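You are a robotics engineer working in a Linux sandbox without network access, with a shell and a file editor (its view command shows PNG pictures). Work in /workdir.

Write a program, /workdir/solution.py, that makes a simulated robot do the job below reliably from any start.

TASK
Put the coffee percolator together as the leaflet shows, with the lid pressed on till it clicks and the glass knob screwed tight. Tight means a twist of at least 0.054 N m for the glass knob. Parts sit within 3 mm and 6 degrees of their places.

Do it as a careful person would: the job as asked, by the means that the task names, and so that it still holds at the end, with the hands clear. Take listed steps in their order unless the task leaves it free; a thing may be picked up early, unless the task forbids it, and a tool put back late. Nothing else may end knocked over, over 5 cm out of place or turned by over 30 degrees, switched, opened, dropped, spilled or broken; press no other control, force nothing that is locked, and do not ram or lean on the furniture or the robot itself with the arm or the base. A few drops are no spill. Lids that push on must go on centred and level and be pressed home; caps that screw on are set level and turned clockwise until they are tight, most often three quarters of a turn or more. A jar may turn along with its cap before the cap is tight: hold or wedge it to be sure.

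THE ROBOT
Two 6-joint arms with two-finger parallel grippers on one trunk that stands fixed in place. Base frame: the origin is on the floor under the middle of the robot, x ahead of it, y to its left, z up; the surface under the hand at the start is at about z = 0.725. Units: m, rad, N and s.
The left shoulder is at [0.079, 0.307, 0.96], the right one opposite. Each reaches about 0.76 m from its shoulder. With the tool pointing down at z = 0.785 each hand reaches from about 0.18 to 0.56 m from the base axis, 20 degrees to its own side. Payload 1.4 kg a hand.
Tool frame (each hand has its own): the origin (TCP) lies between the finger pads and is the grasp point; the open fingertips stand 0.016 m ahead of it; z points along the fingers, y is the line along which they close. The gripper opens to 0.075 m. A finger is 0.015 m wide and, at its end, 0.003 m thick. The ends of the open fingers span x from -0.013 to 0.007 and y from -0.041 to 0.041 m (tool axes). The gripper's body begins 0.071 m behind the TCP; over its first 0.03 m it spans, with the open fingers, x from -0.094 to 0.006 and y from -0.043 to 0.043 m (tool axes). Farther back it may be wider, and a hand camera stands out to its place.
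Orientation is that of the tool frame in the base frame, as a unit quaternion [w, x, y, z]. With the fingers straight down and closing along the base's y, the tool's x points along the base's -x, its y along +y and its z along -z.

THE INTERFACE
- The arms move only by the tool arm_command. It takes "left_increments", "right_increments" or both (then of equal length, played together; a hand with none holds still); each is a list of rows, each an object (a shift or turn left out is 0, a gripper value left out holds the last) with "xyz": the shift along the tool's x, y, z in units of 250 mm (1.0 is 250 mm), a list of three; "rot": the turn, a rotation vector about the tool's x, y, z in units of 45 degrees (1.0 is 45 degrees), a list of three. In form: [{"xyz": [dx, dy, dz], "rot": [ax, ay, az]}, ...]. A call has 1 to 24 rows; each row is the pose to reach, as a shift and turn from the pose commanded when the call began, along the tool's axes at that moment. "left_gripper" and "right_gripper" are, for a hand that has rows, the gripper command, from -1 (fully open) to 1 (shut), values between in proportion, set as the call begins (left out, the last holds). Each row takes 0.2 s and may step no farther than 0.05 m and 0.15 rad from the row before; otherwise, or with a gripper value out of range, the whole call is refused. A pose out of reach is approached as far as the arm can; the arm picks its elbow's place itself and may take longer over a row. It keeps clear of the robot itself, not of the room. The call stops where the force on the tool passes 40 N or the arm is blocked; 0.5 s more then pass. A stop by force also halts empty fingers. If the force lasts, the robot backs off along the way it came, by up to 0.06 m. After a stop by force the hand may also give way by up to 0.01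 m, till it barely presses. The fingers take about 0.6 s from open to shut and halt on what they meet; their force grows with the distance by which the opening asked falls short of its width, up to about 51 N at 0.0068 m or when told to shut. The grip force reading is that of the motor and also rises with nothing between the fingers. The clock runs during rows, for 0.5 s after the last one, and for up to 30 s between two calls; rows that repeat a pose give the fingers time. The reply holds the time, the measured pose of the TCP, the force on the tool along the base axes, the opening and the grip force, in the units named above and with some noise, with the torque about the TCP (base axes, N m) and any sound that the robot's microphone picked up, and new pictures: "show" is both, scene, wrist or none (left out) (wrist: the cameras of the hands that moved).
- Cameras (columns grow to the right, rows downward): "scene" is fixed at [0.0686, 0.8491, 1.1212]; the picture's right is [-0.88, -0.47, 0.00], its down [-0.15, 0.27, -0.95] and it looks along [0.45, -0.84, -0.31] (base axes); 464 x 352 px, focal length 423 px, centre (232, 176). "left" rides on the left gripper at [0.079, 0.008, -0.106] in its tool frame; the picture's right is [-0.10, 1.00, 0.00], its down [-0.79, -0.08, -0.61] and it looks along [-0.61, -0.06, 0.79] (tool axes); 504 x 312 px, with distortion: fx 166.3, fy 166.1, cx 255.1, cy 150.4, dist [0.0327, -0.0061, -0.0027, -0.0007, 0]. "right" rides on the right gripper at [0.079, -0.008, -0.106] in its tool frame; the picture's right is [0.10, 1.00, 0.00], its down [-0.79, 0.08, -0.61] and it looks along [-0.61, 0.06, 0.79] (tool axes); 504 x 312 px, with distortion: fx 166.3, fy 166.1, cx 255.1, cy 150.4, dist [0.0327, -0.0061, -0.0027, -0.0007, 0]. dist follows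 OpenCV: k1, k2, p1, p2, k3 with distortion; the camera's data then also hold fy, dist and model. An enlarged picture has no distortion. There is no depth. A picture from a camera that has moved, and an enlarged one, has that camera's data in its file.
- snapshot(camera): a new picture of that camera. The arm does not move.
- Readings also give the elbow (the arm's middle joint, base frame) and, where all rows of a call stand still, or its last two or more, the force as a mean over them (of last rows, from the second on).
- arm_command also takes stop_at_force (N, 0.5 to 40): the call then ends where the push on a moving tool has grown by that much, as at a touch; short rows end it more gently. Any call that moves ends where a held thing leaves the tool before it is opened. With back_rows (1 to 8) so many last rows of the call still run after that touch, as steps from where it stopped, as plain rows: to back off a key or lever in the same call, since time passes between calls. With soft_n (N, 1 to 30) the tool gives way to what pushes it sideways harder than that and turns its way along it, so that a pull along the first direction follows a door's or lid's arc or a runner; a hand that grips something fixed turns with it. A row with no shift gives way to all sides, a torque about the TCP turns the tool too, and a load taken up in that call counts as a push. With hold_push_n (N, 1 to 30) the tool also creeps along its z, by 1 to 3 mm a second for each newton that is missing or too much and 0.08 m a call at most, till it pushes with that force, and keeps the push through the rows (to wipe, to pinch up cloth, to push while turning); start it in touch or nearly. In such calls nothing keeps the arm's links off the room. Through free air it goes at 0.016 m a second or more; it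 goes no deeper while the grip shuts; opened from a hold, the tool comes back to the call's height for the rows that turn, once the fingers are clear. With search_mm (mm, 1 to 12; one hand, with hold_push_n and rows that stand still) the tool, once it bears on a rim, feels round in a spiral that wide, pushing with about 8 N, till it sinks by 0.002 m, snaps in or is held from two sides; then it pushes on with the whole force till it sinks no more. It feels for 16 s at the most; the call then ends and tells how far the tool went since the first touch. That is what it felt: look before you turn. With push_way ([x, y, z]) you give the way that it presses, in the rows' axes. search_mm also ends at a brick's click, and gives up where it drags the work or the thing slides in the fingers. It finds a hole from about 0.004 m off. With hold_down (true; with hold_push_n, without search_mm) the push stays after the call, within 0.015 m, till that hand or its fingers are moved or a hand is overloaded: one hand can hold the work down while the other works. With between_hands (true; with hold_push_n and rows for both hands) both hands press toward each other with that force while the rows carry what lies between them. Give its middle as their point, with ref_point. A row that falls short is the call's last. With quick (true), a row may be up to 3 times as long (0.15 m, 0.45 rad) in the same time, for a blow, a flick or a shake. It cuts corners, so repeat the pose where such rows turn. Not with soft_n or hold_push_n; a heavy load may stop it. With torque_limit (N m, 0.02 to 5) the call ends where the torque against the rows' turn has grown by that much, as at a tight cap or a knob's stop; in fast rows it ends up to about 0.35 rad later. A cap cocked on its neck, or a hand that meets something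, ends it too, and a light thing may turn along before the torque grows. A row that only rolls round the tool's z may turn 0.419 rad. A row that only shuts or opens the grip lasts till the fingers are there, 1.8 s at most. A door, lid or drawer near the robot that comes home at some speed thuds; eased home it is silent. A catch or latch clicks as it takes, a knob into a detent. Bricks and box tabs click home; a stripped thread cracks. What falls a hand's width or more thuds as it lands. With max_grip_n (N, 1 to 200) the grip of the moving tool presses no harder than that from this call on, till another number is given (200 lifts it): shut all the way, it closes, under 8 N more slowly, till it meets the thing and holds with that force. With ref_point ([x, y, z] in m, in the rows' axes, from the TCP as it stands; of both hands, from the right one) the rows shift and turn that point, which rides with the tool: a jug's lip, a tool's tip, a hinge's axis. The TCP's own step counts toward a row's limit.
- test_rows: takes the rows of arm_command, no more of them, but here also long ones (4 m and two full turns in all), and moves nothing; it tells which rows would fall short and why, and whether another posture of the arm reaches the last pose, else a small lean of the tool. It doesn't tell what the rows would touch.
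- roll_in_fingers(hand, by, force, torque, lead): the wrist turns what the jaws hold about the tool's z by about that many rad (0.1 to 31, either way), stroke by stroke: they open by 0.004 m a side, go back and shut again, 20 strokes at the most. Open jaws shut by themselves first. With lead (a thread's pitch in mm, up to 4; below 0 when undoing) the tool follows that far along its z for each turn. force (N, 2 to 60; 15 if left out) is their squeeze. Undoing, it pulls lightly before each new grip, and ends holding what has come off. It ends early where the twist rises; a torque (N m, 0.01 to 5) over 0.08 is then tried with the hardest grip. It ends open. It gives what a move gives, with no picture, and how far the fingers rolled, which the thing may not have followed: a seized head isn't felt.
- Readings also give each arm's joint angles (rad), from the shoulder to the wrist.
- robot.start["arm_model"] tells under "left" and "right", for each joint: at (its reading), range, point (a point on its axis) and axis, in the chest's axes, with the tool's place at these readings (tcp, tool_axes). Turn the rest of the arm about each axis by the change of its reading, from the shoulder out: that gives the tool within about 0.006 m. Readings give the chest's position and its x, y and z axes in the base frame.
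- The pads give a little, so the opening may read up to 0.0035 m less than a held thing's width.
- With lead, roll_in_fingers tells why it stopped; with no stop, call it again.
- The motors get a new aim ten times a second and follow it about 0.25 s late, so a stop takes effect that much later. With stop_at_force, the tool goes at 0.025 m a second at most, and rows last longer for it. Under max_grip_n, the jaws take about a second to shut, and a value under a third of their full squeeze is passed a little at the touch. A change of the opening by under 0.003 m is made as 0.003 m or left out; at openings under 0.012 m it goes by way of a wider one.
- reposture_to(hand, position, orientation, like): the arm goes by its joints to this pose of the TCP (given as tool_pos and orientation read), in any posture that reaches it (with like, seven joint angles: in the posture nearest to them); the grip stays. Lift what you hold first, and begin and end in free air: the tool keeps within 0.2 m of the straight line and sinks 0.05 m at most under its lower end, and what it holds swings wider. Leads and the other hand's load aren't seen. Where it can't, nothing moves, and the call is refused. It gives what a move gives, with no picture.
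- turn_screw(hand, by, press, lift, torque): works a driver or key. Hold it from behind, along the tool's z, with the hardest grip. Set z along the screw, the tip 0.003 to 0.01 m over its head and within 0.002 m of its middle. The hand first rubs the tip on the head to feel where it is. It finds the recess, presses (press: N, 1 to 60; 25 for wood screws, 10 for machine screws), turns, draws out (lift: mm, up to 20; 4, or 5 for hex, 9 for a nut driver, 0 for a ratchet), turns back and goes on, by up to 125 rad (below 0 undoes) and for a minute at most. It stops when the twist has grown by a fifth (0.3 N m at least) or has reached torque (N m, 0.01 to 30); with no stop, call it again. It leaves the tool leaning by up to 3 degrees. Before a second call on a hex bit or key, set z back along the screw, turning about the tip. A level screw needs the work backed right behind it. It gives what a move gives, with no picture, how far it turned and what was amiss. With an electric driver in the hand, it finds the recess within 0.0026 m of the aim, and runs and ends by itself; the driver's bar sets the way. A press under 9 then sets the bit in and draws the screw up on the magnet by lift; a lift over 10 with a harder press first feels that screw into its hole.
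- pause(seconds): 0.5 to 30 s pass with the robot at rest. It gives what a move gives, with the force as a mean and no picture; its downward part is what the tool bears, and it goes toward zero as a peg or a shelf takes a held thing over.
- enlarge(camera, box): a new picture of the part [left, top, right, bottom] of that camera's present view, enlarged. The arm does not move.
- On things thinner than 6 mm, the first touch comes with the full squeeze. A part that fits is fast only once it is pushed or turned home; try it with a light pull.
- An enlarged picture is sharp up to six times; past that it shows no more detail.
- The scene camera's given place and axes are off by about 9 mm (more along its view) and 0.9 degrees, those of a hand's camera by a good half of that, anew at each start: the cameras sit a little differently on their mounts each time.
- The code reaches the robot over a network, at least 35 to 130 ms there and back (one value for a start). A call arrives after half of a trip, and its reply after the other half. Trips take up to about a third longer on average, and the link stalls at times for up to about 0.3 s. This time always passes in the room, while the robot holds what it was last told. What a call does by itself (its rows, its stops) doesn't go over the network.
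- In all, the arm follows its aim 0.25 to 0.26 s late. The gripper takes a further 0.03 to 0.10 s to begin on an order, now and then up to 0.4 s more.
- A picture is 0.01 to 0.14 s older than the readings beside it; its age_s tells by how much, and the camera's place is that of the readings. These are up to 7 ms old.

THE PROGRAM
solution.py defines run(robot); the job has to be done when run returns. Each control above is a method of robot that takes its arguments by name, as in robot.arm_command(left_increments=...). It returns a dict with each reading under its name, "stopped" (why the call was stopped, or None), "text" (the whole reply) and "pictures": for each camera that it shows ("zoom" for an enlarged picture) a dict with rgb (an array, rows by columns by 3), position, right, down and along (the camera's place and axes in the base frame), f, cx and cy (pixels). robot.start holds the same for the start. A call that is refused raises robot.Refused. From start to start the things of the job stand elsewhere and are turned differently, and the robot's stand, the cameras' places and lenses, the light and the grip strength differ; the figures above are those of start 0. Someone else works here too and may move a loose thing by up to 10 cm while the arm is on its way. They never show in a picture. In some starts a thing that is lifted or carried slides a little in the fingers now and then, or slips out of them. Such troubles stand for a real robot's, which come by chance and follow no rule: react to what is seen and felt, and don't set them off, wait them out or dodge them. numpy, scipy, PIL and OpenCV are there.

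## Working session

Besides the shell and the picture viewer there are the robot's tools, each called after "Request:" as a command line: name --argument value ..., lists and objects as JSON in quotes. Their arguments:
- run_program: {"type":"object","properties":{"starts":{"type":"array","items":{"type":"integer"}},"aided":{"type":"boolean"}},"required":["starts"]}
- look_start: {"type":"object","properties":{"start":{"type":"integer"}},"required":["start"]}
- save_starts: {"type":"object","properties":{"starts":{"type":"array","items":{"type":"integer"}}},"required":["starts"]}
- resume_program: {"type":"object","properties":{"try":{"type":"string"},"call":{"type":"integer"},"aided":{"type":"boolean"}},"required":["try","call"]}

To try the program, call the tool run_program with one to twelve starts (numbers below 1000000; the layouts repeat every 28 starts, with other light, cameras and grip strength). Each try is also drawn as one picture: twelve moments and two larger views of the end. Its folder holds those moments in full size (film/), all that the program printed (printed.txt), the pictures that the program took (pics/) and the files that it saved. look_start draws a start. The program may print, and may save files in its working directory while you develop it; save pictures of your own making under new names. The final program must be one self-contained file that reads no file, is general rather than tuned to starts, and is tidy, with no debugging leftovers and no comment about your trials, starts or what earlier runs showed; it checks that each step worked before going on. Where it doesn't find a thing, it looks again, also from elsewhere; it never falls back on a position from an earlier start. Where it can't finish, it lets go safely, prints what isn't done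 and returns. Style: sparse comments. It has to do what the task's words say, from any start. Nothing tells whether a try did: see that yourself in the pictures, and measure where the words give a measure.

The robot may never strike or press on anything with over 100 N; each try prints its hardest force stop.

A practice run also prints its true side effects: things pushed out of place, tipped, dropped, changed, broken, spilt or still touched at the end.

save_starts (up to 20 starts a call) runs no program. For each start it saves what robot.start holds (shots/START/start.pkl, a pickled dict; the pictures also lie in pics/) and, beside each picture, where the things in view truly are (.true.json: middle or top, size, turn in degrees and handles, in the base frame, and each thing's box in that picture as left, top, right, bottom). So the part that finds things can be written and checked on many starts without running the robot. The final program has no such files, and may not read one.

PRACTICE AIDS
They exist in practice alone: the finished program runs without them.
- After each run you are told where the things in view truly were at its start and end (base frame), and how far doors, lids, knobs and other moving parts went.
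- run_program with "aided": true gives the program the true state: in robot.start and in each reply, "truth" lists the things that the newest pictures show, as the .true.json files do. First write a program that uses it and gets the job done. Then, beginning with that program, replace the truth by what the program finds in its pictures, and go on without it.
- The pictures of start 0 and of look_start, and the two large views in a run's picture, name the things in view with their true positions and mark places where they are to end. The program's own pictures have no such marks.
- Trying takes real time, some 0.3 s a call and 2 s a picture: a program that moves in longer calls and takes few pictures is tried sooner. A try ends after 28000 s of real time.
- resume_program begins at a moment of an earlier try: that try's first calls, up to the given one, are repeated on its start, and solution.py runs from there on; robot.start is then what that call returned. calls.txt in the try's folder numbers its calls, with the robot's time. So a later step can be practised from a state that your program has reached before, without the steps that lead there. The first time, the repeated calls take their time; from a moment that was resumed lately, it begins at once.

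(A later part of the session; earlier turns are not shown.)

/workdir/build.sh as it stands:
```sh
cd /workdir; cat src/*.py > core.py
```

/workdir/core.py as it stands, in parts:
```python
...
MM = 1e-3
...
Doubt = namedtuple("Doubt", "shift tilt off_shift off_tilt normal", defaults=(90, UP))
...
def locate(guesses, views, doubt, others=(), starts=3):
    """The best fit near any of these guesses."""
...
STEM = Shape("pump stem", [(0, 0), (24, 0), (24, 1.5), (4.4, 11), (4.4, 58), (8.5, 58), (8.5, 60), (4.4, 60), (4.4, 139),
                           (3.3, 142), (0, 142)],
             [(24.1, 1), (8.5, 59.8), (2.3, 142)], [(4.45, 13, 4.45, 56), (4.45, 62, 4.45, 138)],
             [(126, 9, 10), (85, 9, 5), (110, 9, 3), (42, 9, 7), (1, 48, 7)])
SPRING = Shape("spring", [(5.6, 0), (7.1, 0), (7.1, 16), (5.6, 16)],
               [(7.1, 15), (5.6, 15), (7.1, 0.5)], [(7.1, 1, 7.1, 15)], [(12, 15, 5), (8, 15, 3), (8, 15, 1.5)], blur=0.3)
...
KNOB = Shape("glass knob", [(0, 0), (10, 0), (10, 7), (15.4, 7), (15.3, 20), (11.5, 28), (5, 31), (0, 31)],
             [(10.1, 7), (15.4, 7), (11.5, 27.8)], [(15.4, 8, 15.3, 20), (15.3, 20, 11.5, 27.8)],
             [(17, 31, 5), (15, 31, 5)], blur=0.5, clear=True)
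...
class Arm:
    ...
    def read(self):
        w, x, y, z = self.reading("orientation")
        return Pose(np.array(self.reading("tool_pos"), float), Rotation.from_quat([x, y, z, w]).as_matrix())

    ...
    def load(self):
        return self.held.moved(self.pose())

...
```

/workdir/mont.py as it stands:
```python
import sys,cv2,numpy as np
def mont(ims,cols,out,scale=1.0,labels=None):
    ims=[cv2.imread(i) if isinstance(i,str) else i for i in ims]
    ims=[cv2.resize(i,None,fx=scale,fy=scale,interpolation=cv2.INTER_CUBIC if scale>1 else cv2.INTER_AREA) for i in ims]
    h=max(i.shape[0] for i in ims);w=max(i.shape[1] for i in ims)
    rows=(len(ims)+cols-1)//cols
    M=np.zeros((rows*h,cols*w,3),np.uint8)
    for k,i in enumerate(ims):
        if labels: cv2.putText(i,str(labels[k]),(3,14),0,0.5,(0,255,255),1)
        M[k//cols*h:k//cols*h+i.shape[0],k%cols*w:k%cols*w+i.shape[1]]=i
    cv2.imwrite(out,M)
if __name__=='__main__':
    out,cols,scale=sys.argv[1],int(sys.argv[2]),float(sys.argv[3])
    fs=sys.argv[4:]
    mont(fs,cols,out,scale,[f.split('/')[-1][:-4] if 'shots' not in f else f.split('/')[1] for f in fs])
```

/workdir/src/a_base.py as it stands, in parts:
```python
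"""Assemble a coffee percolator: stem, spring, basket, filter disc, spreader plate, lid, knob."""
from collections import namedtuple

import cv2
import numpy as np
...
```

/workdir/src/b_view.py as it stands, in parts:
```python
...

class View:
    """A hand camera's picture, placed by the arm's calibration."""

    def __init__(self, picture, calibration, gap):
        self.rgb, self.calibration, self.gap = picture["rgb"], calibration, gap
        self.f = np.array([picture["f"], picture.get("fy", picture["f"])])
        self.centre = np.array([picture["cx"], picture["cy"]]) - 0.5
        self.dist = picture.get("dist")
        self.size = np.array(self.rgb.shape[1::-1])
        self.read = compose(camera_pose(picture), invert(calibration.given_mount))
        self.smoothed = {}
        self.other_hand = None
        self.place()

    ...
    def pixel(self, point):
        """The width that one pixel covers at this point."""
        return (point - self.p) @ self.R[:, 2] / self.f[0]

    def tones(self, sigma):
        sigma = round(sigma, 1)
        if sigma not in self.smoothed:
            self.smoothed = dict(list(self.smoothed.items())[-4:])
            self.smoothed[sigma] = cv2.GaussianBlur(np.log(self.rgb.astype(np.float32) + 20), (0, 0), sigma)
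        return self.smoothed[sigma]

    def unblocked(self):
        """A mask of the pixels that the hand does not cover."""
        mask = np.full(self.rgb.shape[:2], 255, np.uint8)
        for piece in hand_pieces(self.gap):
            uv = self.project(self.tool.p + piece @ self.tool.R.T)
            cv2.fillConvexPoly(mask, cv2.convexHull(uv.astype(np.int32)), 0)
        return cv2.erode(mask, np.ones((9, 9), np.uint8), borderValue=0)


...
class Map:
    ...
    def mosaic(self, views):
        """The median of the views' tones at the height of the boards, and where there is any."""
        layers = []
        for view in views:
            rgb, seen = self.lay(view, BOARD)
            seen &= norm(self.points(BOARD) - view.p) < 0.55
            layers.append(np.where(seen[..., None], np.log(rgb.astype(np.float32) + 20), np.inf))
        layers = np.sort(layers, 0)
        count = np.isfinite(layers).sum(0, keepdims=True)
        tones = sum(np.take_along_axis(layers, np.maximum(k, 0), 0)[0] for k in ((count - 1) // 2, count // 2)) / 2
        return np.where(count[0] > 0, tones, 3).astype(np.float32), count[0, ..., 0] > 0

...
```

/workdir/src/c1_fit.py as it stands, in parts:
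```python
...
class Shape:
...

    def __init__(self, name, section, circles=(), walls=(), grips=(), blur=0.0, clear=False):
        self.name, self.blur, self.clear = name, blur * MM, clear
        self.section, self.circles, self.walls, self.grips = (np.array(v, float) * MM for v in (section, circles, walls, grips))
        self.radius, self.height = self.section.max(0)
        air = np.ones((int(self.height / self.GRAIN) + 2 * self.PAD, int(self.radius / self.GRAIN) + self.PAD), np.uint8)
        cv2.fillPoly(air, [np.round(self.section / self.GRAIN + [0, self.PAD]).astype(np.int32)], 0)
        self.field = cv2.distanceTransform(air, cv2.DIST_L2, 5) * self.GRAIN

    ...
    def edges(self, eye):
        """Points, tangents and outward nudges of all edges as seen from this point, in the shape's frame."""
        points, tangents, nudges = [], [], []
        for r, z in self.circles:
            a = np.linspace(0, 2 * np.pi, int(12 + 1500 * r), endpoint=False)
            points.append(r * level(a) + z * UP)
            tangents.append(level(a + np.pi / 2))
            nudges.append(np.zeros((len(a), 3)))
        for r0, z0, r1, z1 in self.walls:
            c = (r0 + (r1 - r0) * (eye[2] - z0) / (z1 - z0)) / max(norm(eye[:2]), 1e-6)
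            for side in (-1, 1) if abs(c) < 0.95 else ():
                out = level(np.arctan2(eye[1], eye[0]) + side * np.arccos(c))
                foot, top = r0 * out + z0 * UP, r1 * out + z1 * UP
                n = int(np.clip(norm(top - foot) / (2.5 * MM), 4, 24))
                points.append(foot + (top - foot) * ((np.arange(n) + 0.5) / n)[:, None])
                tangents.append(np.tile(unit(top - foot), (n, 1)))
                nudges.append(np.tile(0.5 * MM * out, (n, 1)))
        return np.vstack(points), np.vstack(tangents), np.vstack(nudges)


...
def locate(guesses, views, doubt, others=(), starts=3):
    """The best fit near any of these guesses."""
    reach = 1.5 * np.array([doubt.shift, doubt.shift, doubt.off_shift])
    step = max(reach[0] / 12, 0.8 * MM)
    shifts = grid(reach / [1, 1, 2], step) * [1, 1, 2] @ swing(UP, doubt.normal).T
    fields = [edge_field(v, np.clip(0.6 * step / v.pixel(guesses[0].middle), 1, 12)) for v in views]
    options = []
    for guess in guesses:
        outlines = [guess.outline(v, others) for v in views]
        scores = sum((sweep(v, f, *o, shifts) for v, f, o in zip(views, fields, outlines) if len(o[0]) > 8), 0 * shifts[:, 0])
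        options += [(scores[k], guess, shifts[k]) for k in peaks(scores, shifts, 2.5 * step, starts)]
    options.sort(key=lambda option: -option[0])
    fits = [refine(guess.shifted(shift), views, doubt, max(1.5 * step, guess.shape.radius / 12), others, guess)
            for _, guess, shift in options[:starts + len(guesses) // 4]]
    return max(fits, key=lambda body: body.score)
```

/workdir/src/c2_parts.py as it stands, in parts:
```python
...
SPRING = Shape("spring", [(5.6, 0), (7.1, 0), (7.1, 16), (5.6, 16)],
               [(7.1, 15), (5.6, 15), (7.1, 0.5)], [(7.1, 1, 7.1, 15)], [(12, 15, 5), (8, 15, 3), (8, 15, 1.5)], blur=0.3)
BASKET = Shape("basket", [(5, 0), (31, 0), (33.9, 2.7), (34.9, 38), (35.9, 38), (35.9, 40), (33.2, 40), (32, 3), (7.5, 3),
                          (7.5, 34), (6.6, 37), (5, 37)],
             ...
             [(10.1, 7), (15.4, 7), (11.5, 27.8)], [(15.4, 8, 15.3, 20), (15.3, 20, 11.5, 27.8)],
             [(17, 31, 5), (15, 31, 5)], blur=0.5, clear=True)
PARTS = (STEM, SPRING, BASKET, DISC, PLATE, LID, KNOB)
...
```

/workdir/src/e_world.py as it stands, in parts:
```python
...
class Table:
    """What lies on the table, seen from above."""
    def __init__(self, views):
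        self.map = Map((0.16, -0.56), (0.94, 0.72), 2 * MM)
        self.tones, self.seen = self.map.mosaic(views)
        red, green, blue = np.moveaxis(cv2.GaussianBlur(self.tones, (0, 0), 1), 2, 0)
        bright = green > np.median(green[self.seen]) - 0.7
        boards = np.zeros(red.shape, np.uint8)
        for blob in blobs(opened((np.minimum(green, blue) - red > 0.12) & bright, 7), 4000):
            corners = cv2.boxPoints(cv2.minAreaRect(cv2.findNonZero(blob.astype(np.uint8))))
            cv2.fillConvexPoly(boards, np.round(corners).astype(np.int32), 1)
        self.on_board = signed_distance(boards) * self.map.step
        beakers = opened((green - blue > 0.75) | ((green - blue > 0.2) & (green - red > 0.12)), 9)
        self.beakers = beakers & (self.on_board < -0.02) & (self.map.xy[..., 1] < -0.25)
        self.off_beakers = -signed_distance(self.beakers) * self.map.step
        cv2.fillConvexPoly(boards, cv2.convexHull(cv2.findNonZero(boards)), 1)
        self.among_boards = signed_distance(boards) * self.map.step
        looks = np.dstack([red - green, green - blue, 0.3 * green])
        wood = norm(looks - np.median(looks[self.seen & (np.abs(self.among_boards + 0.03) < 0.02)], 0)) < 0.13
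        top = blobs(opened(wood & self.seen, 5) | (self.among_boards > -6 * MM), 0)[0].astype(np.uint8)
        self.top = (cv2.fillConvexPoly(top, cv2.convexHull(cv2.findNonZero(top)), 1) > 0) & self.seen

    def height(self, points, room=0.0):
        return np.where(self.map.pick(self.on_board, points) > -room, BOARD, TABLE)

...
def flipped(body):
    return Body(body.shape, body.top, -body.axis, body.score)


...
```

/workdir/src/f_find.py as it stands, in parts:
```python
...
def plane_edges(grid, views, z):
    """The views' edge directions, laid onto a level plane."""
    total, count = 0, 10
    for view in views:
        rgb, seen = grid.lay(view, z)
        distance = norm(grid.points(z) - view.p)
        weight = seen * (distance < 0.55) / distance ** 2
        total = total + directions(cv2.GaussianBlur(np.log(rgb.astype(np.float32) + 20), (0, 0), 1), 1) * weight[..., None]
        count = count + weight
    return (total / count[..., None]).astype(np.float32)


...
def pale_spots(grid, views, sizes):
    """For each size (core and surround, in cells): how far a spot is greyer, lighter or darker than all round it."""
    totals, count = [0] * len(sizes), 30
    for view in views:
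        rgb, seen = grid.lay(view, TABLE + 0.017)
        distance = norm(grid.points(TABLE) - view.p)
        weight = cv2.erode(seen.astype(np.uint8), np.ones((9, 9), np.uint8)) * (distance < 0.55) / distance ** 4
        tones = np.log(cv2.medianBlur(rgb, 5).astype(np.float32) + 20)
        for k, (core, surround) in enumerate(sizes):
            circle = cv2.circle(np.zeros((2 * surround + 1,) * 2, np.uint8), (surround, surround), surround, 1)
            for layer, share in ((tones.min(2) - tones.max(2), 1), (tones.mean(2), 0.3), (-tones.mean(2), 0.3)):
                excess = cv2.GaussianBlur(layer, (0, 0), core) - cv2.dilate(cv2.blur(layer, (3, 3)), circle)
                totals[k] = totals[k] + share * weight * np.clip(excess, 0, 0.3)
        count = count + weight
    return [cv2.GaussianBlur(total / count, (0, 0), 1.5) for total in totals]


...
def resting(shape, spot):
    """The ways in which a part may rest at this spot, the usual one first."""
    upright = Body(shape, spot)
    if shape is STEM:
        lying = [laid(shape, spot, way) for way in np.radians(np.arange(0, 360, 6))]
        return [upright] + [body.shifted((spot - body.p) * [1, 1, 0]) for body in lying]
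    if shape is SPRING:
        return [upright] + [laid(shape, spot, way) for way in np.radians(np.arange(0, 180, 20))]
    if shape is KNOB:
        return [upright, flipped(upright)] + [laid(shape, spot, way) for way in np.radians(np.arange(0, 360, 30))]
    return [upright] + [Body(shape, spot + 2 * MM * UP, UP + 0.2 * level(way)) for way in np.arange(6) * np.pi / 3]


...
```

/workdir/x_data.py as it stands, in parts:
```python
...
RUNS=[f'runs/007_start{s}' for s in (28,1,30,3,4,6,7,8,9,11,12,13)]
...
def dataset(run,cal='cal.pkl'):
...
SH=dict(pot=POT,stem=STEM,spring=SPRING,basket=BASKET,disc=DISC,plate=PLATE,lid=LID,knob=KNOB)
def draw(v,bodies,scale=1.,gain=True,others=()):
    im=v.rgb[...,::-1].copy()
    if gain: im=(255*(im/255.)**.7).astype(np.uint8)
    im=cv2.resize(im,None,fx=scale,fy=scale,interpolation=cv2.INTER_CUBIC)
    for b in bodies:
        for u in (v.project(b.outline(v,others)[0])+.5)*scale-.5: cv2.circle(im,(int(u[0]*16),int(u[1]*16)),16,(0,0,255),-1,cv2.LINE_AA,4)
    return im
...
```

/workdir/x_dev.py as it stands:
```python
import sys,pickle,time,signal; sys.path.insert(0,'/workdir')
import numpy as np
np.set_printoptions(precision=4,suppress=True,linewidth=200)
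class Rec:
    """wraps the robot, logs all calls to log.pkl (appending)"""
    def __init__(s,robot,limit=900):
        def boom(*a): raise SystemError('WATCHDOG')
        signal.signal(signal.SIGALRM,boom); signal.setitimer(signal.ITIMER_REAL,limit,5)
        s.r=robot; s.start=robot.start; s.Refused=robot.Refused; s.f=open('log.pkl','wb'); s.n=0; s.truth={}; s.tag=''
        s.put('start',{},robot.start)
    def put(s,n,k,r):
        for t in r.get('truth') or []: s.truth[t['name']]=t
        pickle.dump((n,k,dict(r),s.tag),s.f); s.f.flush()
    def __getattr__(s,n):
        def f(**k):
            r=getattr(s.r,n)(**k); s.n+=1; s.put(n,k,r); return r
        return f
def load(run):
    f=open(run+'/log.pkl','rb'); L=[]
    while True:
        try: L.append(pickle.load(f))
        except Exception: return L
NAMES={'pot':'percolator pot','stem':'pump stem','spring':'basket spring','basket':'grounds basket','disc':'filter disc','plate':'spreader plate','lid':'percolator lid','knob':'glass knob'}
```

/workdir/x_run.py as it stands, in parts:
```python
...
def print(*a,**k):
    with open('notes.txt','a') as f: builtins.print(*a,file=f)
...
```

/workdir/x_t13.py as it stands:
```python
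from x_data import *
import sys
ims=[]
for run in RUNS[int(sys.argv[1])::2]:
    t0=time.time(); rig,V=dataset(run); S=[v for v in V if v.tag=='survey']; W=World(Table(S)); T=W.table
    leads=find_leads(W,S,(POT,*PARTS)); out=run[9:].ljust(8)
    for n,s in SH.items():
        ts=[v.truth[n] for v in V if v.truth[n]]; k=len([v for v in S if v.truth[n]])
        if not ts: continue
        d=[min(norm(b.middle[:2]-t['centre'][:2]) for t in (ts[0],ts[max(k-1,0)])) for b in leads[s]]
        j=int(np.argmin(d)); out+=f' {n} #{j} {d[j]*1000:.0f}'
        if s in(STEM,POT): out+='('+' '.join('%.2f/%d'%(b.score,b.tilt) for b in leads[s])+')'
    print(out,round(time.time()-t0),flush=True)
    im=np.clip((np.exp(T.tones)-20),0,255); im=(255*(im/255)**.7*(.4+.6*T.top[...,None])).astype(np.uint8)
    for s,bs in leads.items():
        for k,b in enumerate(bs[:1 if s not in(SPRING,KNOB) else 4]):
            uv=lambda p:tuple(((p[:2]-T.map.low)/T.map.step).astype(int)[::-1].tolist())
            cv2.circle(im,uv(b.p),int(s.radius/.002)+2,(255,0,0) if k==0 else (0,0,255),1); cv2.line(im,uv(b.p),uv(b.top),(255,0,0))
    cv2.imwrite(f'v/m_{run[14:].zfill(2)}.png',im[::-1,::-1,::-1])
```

View /workdir/v/a.png

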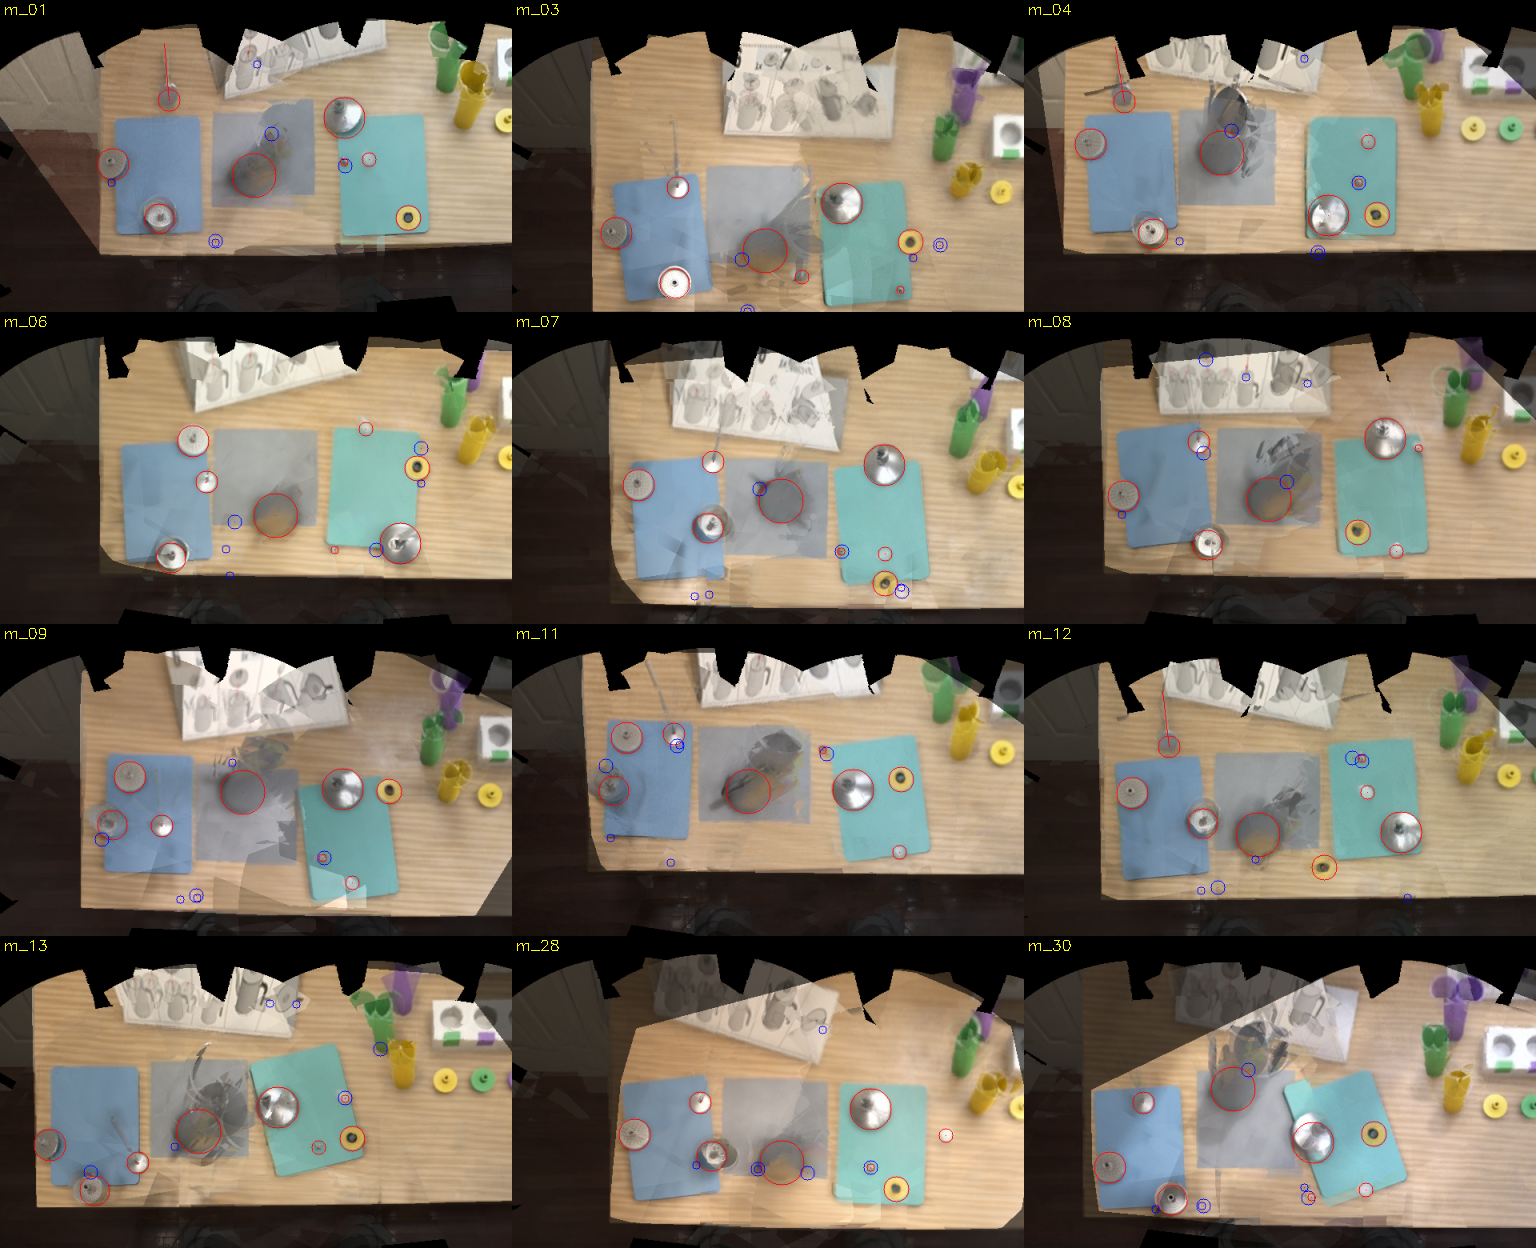

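```bash
cd /workdir; export OMP_NUM_THREADS=1; python3 - <<'E'
p='/workdir/src/e_world.py'; s=open(p).read()
s=s.replace('''        self.top = (cv2.fillConvexPoly(top, cv2.convexHull(cv2.findNonZero(top)), 1) > 0) & self.seen
''','''        cv2.fillConvexPoly(top, cv2.convexHull(cv2.findNonZero(top)), 1)
        self.top = np.logical_or.accumulate(top) & self.seen
''')
open(p,'w').write(s)
p='/workdir/src/f_find.py'; s=open(p).read()
s=s.replace('''        if shape is STEM:
            bodies = [locate(''','''        if shape in (STEM, KNOB):
            bodies = [locate(''')
s=s.replace("return [upright, flipped(upright)] +","return [upright, flipped(upright)] +")
open(p,'w').write(s)
E
./build.sh; sed -i 's/if s in(STEM,POT)/if s in(KNOB,)/' x_t13.py; cat > x_t14.py <<'E'
from x_data import *
import sys
for run in RUNS[int(sys.argv[1])::2]:
    rig,V=dataset(run); T=Table([v for v in V if v.tag=='survey']); out=run[9:].ljust(8)
    for n in ('knob','spring'):
        for v in [v for v in V if v.tag[:-1]==n and v.dist is None]:
            t=v.truth[n]; c=np.array(t['centre']); spot=np.r_[c[:2],T.height(c)]
            D=Doubt(.018,4,4*MM); G=resting(SH[n],spot); groups=[G[:1],G[1:2],G[2:]] if n=='knob' else [G[:1],G[1:]]
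            t0=time.time(); fits=[locate(g,[v],D) for g in groups]+[locate(resting(KNOB if n=='spring' else SPRING,spot),[v],D)]
            out+=f' | {v.tag[0]}{v.tag[-1]} t{t["tilt"]} '+' '.join('%.2f'%b.score for b in fits)
            cv2.imwrite(f'v/k_{run[14:].zfill(2)}_{v.tag}.png',np.hstack([draw(v,[b],.6) for b in fits[:3]]))
    print(out,flush=True)
E
(timeout 250 python3 x_t14.py 0 & timeout 250 python3 x_t14.py 1; wait);(timeout 300 python3 x_t13.py 0 & timeout 300 python3 x_t13.py 1; wait) | sed 's/pot.*spring/spring/; s/basket.*knob/knob/'
```

```text
start1   | k0 t0 0.69 0.39 0.39 0.31 | k1 t0 0.69 0.32 0.44 0.25 | s0 t0 0.80 0.62 0.62 | s1 t0 0.84 0.56 0.39
start28  | k0 t180 0.40 0.48 0.27 0.26 | k1 t180 0.22 0.47 0.37 0.23 | s0 t0 0.76 0.48 0.21 | s1 t0 0.81 0.45 0.29
start3  
start30 
start6  
start4   | k0 t0 0.61 0.38 0.45 0.34 | k1 t0 0.68 0.24 0.35 0.25 | s0 t0 0.75 0.53 0.23 | s1 t0 0.83 0.70 0.48
start8   | k0 t0 0.57 0.36 0.48 0.28 | k1 t0 0.62 0.29 0.42 0.24 | s0 t0 0.76 0.58 0.48 | s1 t0 0.76 0.56 0.45
start7  
start11  | k0 t0 0.63 0.41 0.39 0.37 | k1 t0 0.75 0.37 0.51 0.27 | s0 t90 0.15 0.38 0.24 | s1 t90 0.56 0.53 0.35
start9   | k0 t0 0.56 0.40 0.34 0.27 | k1 t0 0.58 0.28 0.40 0.23 | s0 t0 0.82 0.54 0.23 | s1 t0 0.78 0.81 0.33
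start13  | k0 t0 0.64 0.40 0.36 0.35 | k1 t0 0.76 0.36 0.55 0.27 | s0 t0 0.75 0.55 0.23 | s1 t1 0.86 0.81 0.31
start12  | k0 t0 0.59 0.37 0.39 0.26 | k1 t0 0.71 0.32 0.52 0.23 | s0 t0 0.83 0.57 0.26 | s1 t0 0.89 0.80 0.35
start1   spring #1 10 knob #1 12(0.83/88 0.67/0 0.60/97 0.39/87) 23
start28  spring #1 14 knob #2 12(0.59/88 0.57/88 0.52/1 0.43/87) 23
start3   spring #1 14 knob #2 15(0.52/82 0.49/85 0.43/178 0.31/93) 22
start30  spring #0 15 knob #0 10(0.61/1 0.54/88 0.50/96 0.36/179) 23
start6   spring #0 12 knob #0 13(0.57/87 0.45/94 0.40/79 0.37/80) 23
start4   spring #0 7 knob #1 8(0.58/92 0.53/86 0.45/87 0.00/0) 23
start8   spring #1 5 knob #1 8(0.57/83 0.45/1 0.41/178 0.00/90) 23
start7   spring #1 22 knob #1 22(0.66/91 0.51/3 0.45/88 0.36/94) 23
start11  spring #0 16 knob #0 7(0.64/0 0.57/97 0.56/88 0.44/178) 24
start9   spring #0 9 knob #0 14(0.59/92 0.52/88 0.30/88 0.27/83) 25
start13  spring #0 5 knob #0 4(0.58/94 0.49/93 0.46/87 0.34/95) 22
start12  spring #0 23 knob #0 17(0.59/1 0.57/88 0.37/90 0.36/2) 22
```

```bash
cd /workdir; export OMP_NUM_THREADS=1; python3 mont.py v/a.png 2 1 v/k_11_spring0.png v/k_11_spring1.png v/k_09_spring0.png v/k_09_spring1.png v/k_13_spring1.png v/k_12_spring1.png v/k_28_knob0.png v/k_28_knob1.png; python3 - <<'E'
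from x_data import *
for r in ('runs/007_start6','runs/007_start3','runs/007_start7'):
    L=load(r); print(r,len(L),sorted(set(t for *_,t in L)))
E
```

```text
runs/007_start6 64 ['', 'basket0', 'finger', 'pot0', 'pot1', 'stem0', 'stem1', 'survey']
runs/007_start3 59 ['', 'basket0', 'finger', 'pot0', 'pot1', 'stem0', 'stem1', 'survey']
runs/007_start7 90 ['', 'basket0', 'basket1', 'disc0', 'finger', 'lid0', 'lid1', 'plate0', 'plate1', 'pot0', 'pot1', 'stem0', 'stem1', 'survey']
```

View /workdir/v/a.png

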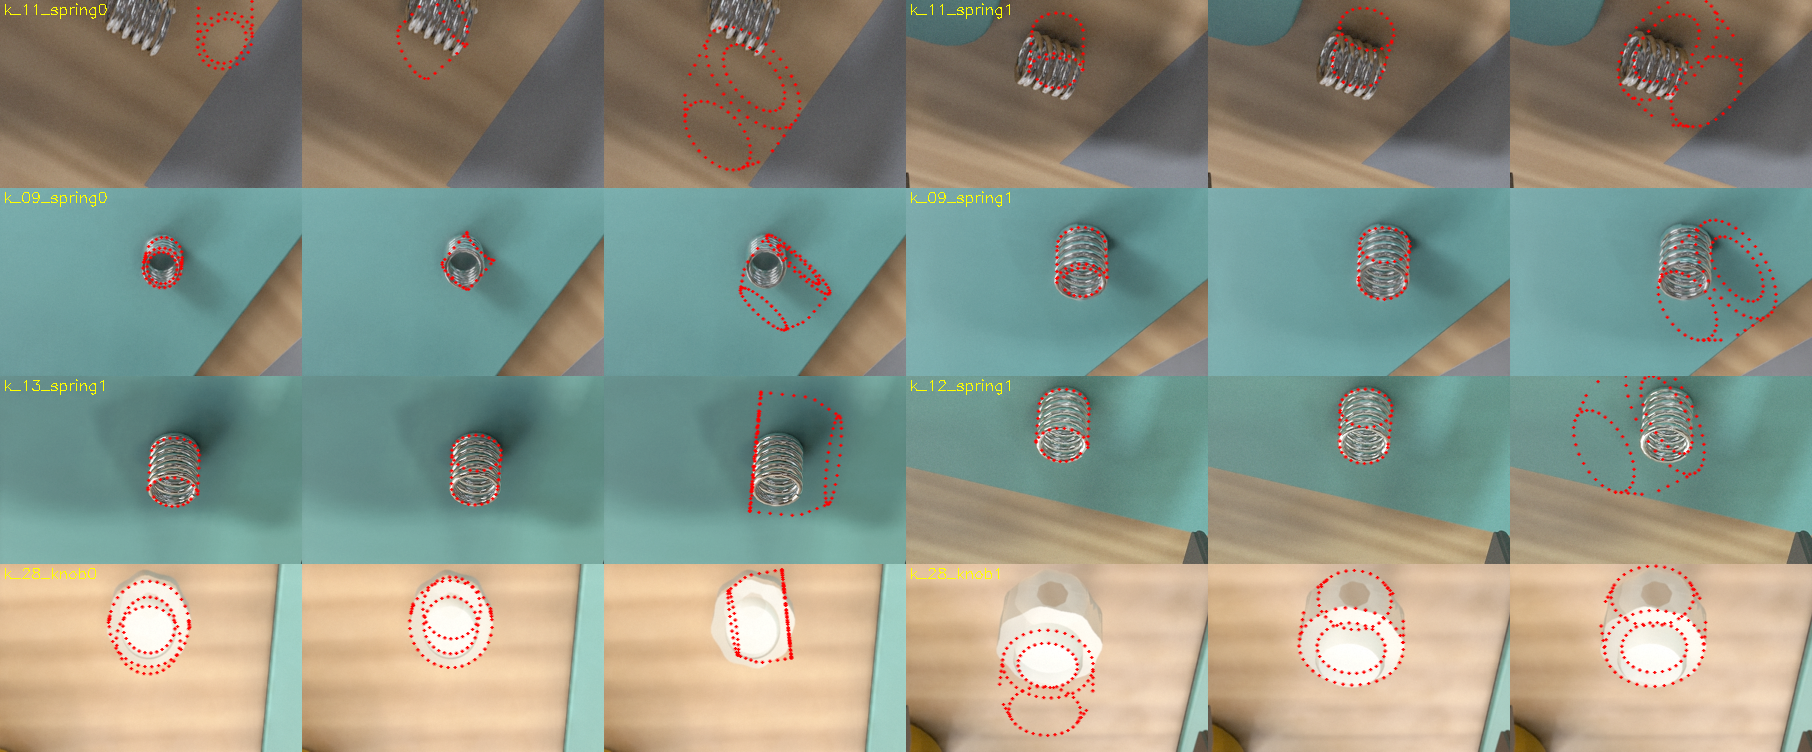

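```bash
cd /workdir; grep -h -E "mount|calibration" runs/01[0-5]*/notes.txt | awk '{printf "%s %s; ", $3,$4}'; echo; grep -v -E "sight|#[0-9]+ pot" runs/013_start9/notes.txt | cut -c1-150 | head -90
```

```text
mount 0.6735; mount 0.7495; calibration 0.0013; mount 0.6988; mount 0.7365; calibration 0.0014; mount 0.6731; mount 0.749; calibration 0.0013; mount 0.6959; mount 0.7384; calibration 0.0014; mount 0.6787; mount 0.7454; calibration 0.0013; mount 0.6903; mount 0.7327; calibration 0.0014; mount 0.6733; mount 0.7491; calibration 0.0015; mount 0.6983; mount 0.737; calibration 0.0013; 
[36 42s] mount 0.6959
[36 43s] mount 0.7384
[36 47s] calibration 0.0014
===== lid
[41 59s] plan right 0 15 (array([0.336, 0.144, 0.725]), array([0., 0., 1.]))
[54 75s] gripped 0.0309 52.6 [-0.8394 -0.0475 -0.4876]
[56 78s] #4 held right lid sc 0.76 d [0.9 1.2 1.9] da 0.2 tilt 0.7
[58 85s] #5 held right lid sc 0.66 d [-0.1  0.8 -0.1] da 0.2 tilt 0.2
[62 91s] press 2  [0.3341 0.1407 0.7676] [-1.8, -2.1, 2.8] None
[62 91s] put down [0.1884 0.2296 5.1742]
[64 94s] plan left 0 20 None
[77 110s] gripped 0.0305 53.4 [ 0.3486 -0.2603 -0.5518]
[79 114s] #8 held left lid sc 0.59 d [ 0.6 -0.3  0.6] da 0.5 tilt 0.3
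[84 128s] #11 held left lid sc 0.65 d [ 0.  -0.7  0. ] da 1.0 tilt 0.5
[87 132s] aim [1.1468 2.9511 1.5313] 0.9924
[89 134s] aim [ 0.2555 -1.408   1.3956] 0.3619
[91 137s] aim [-1.0667 -0.5706 -1.0609] 0.1784
[93 139s] aim [-0.6644 -1.1005  3.06  ] 0.3456
[95 142s] aim [-0.9479 -0.925   0.0635] 0.312
[97 144s] aim [-0.1792 -0.5533 -0.3277] 0.2464
[98 146s] lower 0.134 None [-0.2249  0.7492  0.5204] [0.9, 0.4, 0.5]
[101 152s] press 2  [0.5042 0.1203 0.8985] [1.4, -1.1, 4.2] None
 [-0.8, -0.1, -0.5]
right_mean force: [-0.02, -0.17, 0.15]
right_moment: [0.0, -0.05, 0.0]
right_finger_gap: 0.0749
right_finger_force: 0.1
right_joint angles: [0.768, 0.166, 0.0, 1.749, 0.316, 1.593, 0.038]
right_elbow: [0.1059, -0.2559, 1.2199]
left joints allow a turn about the tool's z of: [1.396, -2.094]
chest position: [0.0, -0.0001, 0.9598]
chest axes: [[1.0, 0.0, 0.0001], [0.0, 1.0, 0.0], [-0.0001, 0.0, 1.0]]
['stopped', 'text', 'time_s', 'chest position', 'chest axes', 'truth', 'pictures']
   TRUTH lid [-2. -2.] [129. 163.] tilt 1 yaw -48.0 pot [0.504, 0.127, 0.792] 44.0 0
foot [  0.4819   0.3536 134.2422]
[103 155s] press 6  [0.5038 0.1203 0.898 ] [2.0, -1.4, 5.4] None
 [0.1, -0.7, -0.7]
right_mean force: [-0.19, -0.05, 0.08]
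right_moment: [0.04, 0.03, 0.04]
right_finger_gap: 0.0749
right_finger_force: 0.0
right_joint angles: [0.768, 0.166, 0.0, 1.749, 0.316, 1.593, 0.038]
right_elbow: [0.1059, -0.2559, 1.2199]
left joints allow a turn about the tool's z of: [1.396, -2.094]
chest position: [0.0, -0.0001, 0.9598]
chest axes: [[1.0, 0.0, 0.0001], [0.0, 1.0, 0.0], [-0.0001, 0.0, 1.0]]
['stopped', 'text', 'time_s', 'chest position', 'chest axes', 'truth', 'pictures']
   TRUTH lid [-2. -2.] [129. 163.] tilt 0 yaw -48.0 pot [0.504, 0.127, 0.792] 44.0 0
foot [  0.1032   0.3389 133.7376]
[105 158s] press 10  [0.5039 0.1204 0.8971] [0.3, -0.9, 8.5] None
[0.2, -0.3, 1.2]
right_mean force: [0.02, -0.26, -0.23]
right_moment: [0.0, 0.0, -0.02]
right_finger_gap: 0.0749
right_finger_force: 0.1
right_joint angles: [0.768, 0.166, 0.0, 1.749, 0.316, 1.593, 0.04]
right_elbow: [0.1059, -0.2559, 1.2199]
left joints allow a turn about the tool's z of: [1.396, -2.094]
chest position: [-0.0001, -0.0001, 0.9598]
chest axes: [[1.0, 0.0, 0.0002], [0.0, 1.0, 0.0], [-0.0002, 0.0, 1.0]]
['stopped', 'text', 'time_s', 'chest position', 'chest axes', 'truth', 'pictures']
   TRUTH lid [-2. -2.] [129. 162.] tilt 0 yaw -48.0 pot [0.504, 0.127, 0.792] 44.0 0
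foot [  0.3082   0.5227 132.8642]
[107 161s] press 15  [0.5032 0.1203 0.8947] [-0.2, -1.0, 16.0] None
ht_mean force: [-0.05, 0.11, -0.16]
right_moment: [0.03, -0.01, 0.0]
right_finger_gap: 0.0749
right_finger_force: 0.0
right_joint angles: [0.768, 0.166, 0.0, 1.749, 0.316, 1.593, 0.04]
right_elbow: [0.1059, -0.2559, 1.2199]
left joints allow a turn about the tool's z of: [1.396, -2.094]
chest position: [-0.0002, -0.0002, 0.9598]
chest axes: [[1.0, 0.0, 0.0004], [0.0, 1.0, 0.0001], [-0.0004, -0.0001, 1.0]]
heard: snap
['stopped', 'text', 'time_s', 'chest position', 'chest axes', 'heard', 'truth', 'pictures']
   TRUTH lid [-2. -2.] [128. 161.] tilt 0 yaw -48.0 pot [0.504, 0.127, 0.792] 44.0 0
foot [ -0.3481   0.393  130.4729]
[109 164s] press 22  [0.5031 0.1202 0.8939] [-1.8, -0.1, 20.6] None
-1.0, -0.4]
right_mean force: [-0.16, -0.12, 0.02]
right_moment: [0.0, 0.0, 0.0]
right_finger_gap: 0.0749
right_finger_force: 0.0
right_joint angles: [0.768, 0.166, 0.0, 1.749, 0.316, 1.593, 0.04]
right_elbow: [0.1059, -0.2559, 1.2199]
left joints allow a turn about the tool's z of: [1.396, -2.094]
chest position: [-0.0003, -0.0002, 0.9598]
chest axes: [[1.0, 0.0, 0.0005], [0.0, 1.0, 0.0001], [-0.0005, -0.0001, 1.0]]
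['stopped', 'text', 'time_s', 'chest position', 'chest axes', 'truth', 'pictures']
   TRUTH lid [-2. -2.] [128. 161.] tilt 0 yaw -49.0 pot [0.504, 0.127, 0.792] 44.0 0
```

```bash
cd /workdir; export OMP_NUM_THREADS=1; python3 - <<'E'
def sub(p,*pairs):
    p='/workdir/src/'+p; s=open(p).read()
    for a,b in pairs:
        assert a in s,(p,a); s=s.replace(a,b)
    open(p,'w').write(s)
sub('b_view.py',('''    def tones(self, sigma):
        sigma = round(sigma, 1)
        if sigma not in self.smoothed:
            self.smoothed = dict(list(self.smoothed.items())[-4:])
            self.smoothed[sigma] = cv2.GaussianBlur(np.log(self.rgb.astype(np.float32) + 20), (0, 0), sigma)
        return self.smoothed[sigma]
''','''    def tones(self, sigma):
        sigma = round(sigma, 1)
        if sigma not in self.smoothed:
            self.smoothed = dict(list(self.smoothed.items())[-4:])
            self.smoothed[sigma] = cv2.GaussianBlur(self.layers, (0, 0), sigma)
        return self.smoothed[sigma]

    def with_texture(self, size):
        """This view with one more layer, in which a pattern finer than size (px) shows as a solid."""
        view, grey = copy(self), self.layers.mean(2)
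        disc = cv2.getStructuringElement(cv2.MORPH_ELLIPSE, (int(np.clip(size, 2, 60)) | 1,) * 2)
        contrast = cv2.morphologyEx(grey, cv2.MORPH_CLOSE, disc) - cv2.morphologyEx(grey, cv2.MORPH_OPEN, disc)
        view.layers, view.smoothed = np.dstack([self.layers, np.clip(contrast, 0.2, 0.8)]), {}
        return view
'''),("        self.smoothed = {}\n","        self.layers, self.smoothed = log_tones(self.rgb), {}\n"),
("class View:",'''def log_tones(rgb):
    return np.log(rgb.astype(np.float32) + 20)


class View:'''),("np.where(seen[..., None], np.log(rgb.astype(np.float32) + 20), np.inf)","np.where(seen[..., None], log_tones(rgb), np.inf)"))
sub('a_base.py',("from collections import namedtuple\n","from collections import namedtuple\nfrom copy import copy\n"))
sub('f_find.py',("np.log(rgb.astype(np.float32) + 20)","log_tones(rgb)"),("np.log(cv2.medianBlur(rgb, 5).astype(np.float32) + 20)","log_tones(cv2.medianBlur(rgb, 5))"),
("if shape in (STEM, KNOB):","if shape is STEM:"))
sub('c1_fit.py',("blur=0.0, clear=False):\n        self.name, self.blur, self.clear = name, blur * MM, clear\n",
"blur=0.0, texture=0.0, clear=False, underside=()):\n        self.name, self.blur, self.texture, self.clear = name, blur * MM, texture * MM, clear\n        self.underside = MM * np.array(underside or circles)\n"),
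("        for r, z in self.circles:\n","        for r, z in self.circles if eye[2] > 0 else self.underside:\n"),
("    reach = 1.5 * np.array([doubt.shift","    if guesses[0].shape.texture:\n        views = [v.with_texture(guesses[0].shape.texture / v.pixel(guesses[0].middle)) for v in views]\n    reach = 1.5 * np.array([doubt.shift"))
sub('c2_parts.py',("(8, 15, 1.5)], blur=0.3)","(8, 15, 1.5)],\n               blur=0.3, texture=4, underside=[(7.1, 1), (5.6, 1), (7.1, 15.5)])"),
("blur=0.5, clear=True)","blur=0.5, clear=True, underside=[(10, 0), (10, 7), (15.4, 7), (4.8, 31)])"))
E
./build.sh; sed -i 's/t0=time.time(); fits/t0=time.time(); fits/' x_t14.py; (timeout 250 python3 x_t14.py 0 & timeout 250 python3 x_t14.py 1; wait); python3 mont.py v/a.png 2 1 v/k_11_spring0.png v/k_11_spring1.png v/k_09_spring0.png v/k_09_spring1.png v/k_13_spring1.png v/k_12_spring1.png v/k_28_knob0.png v/k_28_knob1.png
```

```text
start28  | k0 t180 0.40 0.47 0.27 0.25 | k1 t180 0.22 0.53 0.37 0.21 | s0 t0 0.75 0.46 0.28 | s1 t0 0.81 0.59 0.37
start1   | k0 t0 0.69 0.37 0.39 0.27 | k1 t0 0.69 0.25 0.43 0.23 | s0 t0 0.75 0.64 0.62 | s1 t0 0.87 0.80 0.39
start30 
start3  
start6  
start4   | k0 t0 0.61 0.35 0.45 0.24 | k1 t0 0.68 0.28 0.35 0.26 | s0 t0 0.75 0.49 0.30 | s1 t0 0.81 0.74 0.48
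start7  
start8   | k0 t0 0.57 0.29 0.43 0.41 | k1 t0 0.62 0.24 0.39 0.22 | s0 t0 0.73 0.63 0.48 | s1 t0 0.78 0.69 0.45
start11  | k0 t0 0.63 0.31 0.39 0.23 | k1 t0 0.75 0.42 0.42 0.24 | s0 t90 0.61 0.61 0.24 | s1 t90 0.51 0.66 0.32
start9   | k0 t0 0.56 0.29 0.34 0.22 | k1 t0 0.58 0.31 0.27 0.25 | s0 t0 0.80 0.56 0.26 | s1 t0 0.82 0.80 0.29
start13  | k0 t0 0.64 0.36 0.36 0.43 | k1 t0 0.76 0.37 0.43 0.24 | s0 t0 0.73 0.53 0.28 | s1 t1 0.86 0.76 0.32
start12  | k0 t0 0.59 0.34 0.39 0.25 | k1 t0 0.71 0.32 0.37 0.22 | s0 t0 0.81 0.61 0.35 | s1 t0 0.89 0.79 0.34
```

View /workdir/v/a.png

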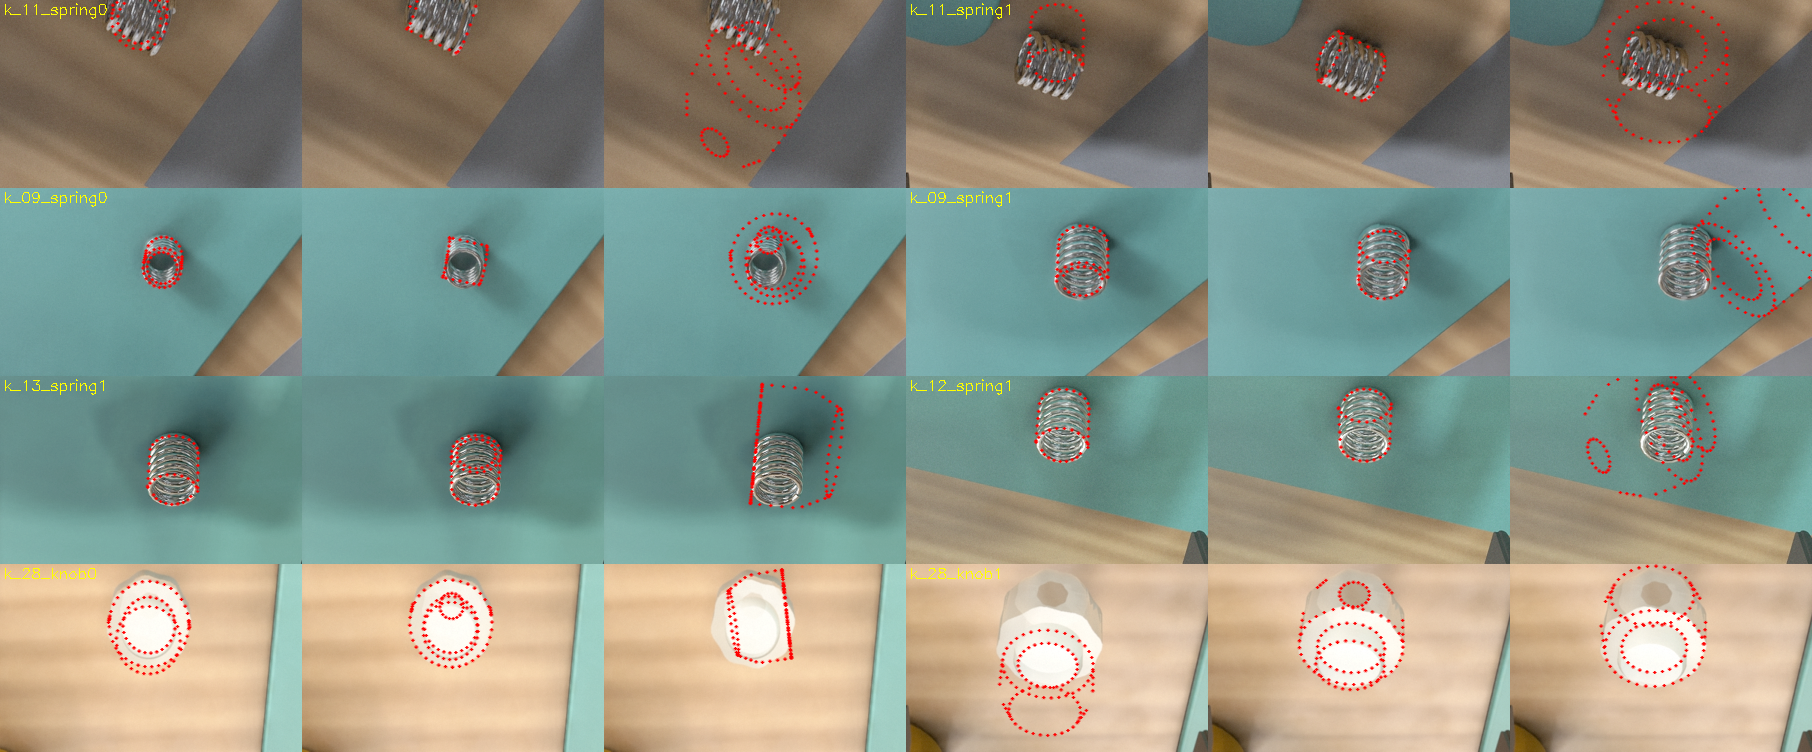

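```bash
cd /workdir; cut -c1-260 runs/016_start5/notes.txt | grep -v "TRUTH lid" | head -40; python3 - <<'E'
from x_dev import *
L=load('runs/016_start5')
for n,k,r,t in L:
    if r.get('stopped'): print(r['text'][:900]); break
E
```

```text
push 0.012 0.1 [0.8, -1.8, 17.8] [ 0.04 -0.03  0.    0.    0.  ] 0.0020000000000000005
stroke None [ 0.0338  0.4118 -0.1749] [-0.0845  0.241   0.4572] [-1.0, -0.7, 13.5] None [0.   0.03 0.03 0.03 0.  ] 0.018
   TRUTH knob [0. 3.] [155. 186.] tilt 0 yaw 26.0 pot [0.438, 0.167, 0.792] -81.0 0
  back [-3.6, 0.5, -7.3]
push 0.012 0.1 [-0.3, -1.1, 17.8] [ 0.06  0.01  0.01 -0.01  0.01] 0.015999999999999997
stroke None [-0.6891 -0.098  -0.2406] [-0.2091  0.2799  0.3996] [-1.4, 0.5, 14.9] None [0.02 0.05 0.03 0.01 0.02] 0.026000000000000002
   TRUTH knob [0. 3.] [154. 185.] tilt 0 yaw -34.0 pot [0.438, 0.167, 0.792] -82.0 0
  back [-3.3, 1.5, -0.9]
push 0.012 0.1 [-1.2, -1.2, 19.6] [0.04 0.01 0.04 0.01 0.04] 0.027999999999999997
stroke stopped in row 8 (left hand): the torque grew by the amount asked; the commanded pose is now the measured one [-1.2429 -1.6324  1.3341] [ 0.0939  0.3543 24.9589] [-1.6, 0.2, 2.6] None [-0.02  0.02  0.06  0.07  0.09] 0.044
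   TRUTH knob [0. 2.] [154. 185.] tilt 0 yaw -69.0 pot [0.438, 0.168, 0.792] -82.0 0
  back [-3.7, 1.1, -9.0]
push 0.012 0.1 [-0.5, -1.0, 17.0] [ 0.04 -0.02 -0.04 -0.08 -0.06] -0.032
stroke stopped in row 2 (left hand): the torque grew by the amount asked; the commanded pose is now the measured one [-4.4173 -3.7422  1.6028] [-0.494  -0.6927 59.1267] [-1.8, 1.2, 1.0] None [-0.09 -0.03  0.   -0.02 -0.03] -0.033999999999999996
   TRUTH knob [-1.  3.] [154. 185.] tilt 0 yaw -70.0 pot [0.43, 0.171, 0.792] -84.0 0
  back [-3.8, 1.3, -9.6]
push 0.012 None [3.2, -0.2, 2.9] [-0.02 -0.03  0.    0.   -0.03] -0.016
stroke None [-0.967  -0.9595 -0.5113] [-0.3549  0.4399  0.148 ] [0.3, 0.3, 0.8] None [ 0.02 -0.01  0.01  0.02  0.01] 0.01
   TRUTH knob [0. 3.] [154. 185.] tilt 0 yaw -74.0 pot [0.419, 0.17, 0.792] -86.0 0
  back [-4.9, 0.5, -0.1]
push 0.025 0.2 [2.3, 0.2, 4.9] [ 0.    0.01 -0.04 -0.03 -0.02] -0.016
stroke None [-0.2232 -4.1298 -1.9919] [-0.792   0.308  -0.1362] [0.4, 0.2, 2.0] None [0.01 0.05 0.03 0.02 0.03] 0.028000000000000004
   TRUTH knob [-1.  3.] [154. 185.] tilt 0 yaw -74.0 pot [0.418, 0.169, 0.793] -86.0 0
  back [-2.5, 0.4, -0.3]
push 0.04 0.3 [5.0, 1.3, 15.8] [-0.04 -0.03 -0.02 -0.02  0.  ] -0.022000000000000002
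stroke None [ 3.4927  0.1362 -1.1848] [ 0.3182 -1.1501 -0.5985] [2.1, 2.3, 11.0] None [0.01 0.04 0.01 0.   0.02] 0.016
   TRUTH knob [0. 3.] [154. 185.] tilt 0 yaw -74.0 pot [0.417, 0.168, 0.792] -86.0 0
  back [-2.4, 1.1, -0.2]
push 0.06 0.5 [-0.5, 2.3, 30.4] [ 0.02 -0.03  0.   -0.04 -0.01] -0.012
stroke None [ -3.3486  -6.6569 -11.0368] [-2.3465  1.542  -1.1795] [1.9, -0.7, 9.3] None [ 0.02  0.02 -0.01  0.02  0.  ] 0.01
   TRUTH knob [0. 3.] [154. 185.] tilt 0 yaw -76.0 pot [0.39, 0.17, 0.792] -88.0 0
  back [-3.5, 0.9, -1.3]
   TRUTH knob [0. 3.] [154. 185.] tilt 0 yaw -75.0 pot [0.381, 0.172, 0.792] -87.0 0
time_s: 333.3
left_tool_pos: [0.4345, 0.1749, 0.9038]
left_orientation: [0.156, 0.158, 0.975, -0.03]
left_ft_force: [-1.6, 0.2, 2.6]
left_moment: [0.1, -0.11, -0.02]
left_finger_gap: 0.0306
left_finger_force: 33.8
left_joint angles: [0.319, 0.374, 0.0, 1.677, 0.771, 1.562, 0.0]
left_elbow: [0.1711, 0.2629, 1.2062]
right_tool_pos: [0.3374, 0.0651, 1.0457]
right_orientation: [0.394, -0.371, 0.815, 0.209]
right_ft_force: [0.3, 0.0, -0.8]
right_moment: [-0.02, 0.01, 0.01]
right_finger_gap: 0.075
right_finger_force: 0.0
right_joint angles: [0.916, 0.079, 0.0, 1.723, 0.415, 1.573, 0.061]
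right_elbow: [0.0851, -0.2681, 1.223]
left joints allow a turn about the tool's z of: [2.094, -2.094]
chest position: [0.0001, 0.0001, 0.9599]
chest axes: [[1.0, 0.0, 0.0001], [0.0, 1.0, 0.0], [-0.0001, 0.0, 1.0]]
stopped in row 8 (left hand): the torque grew by the amount asked; the commanded pose is now the 
```

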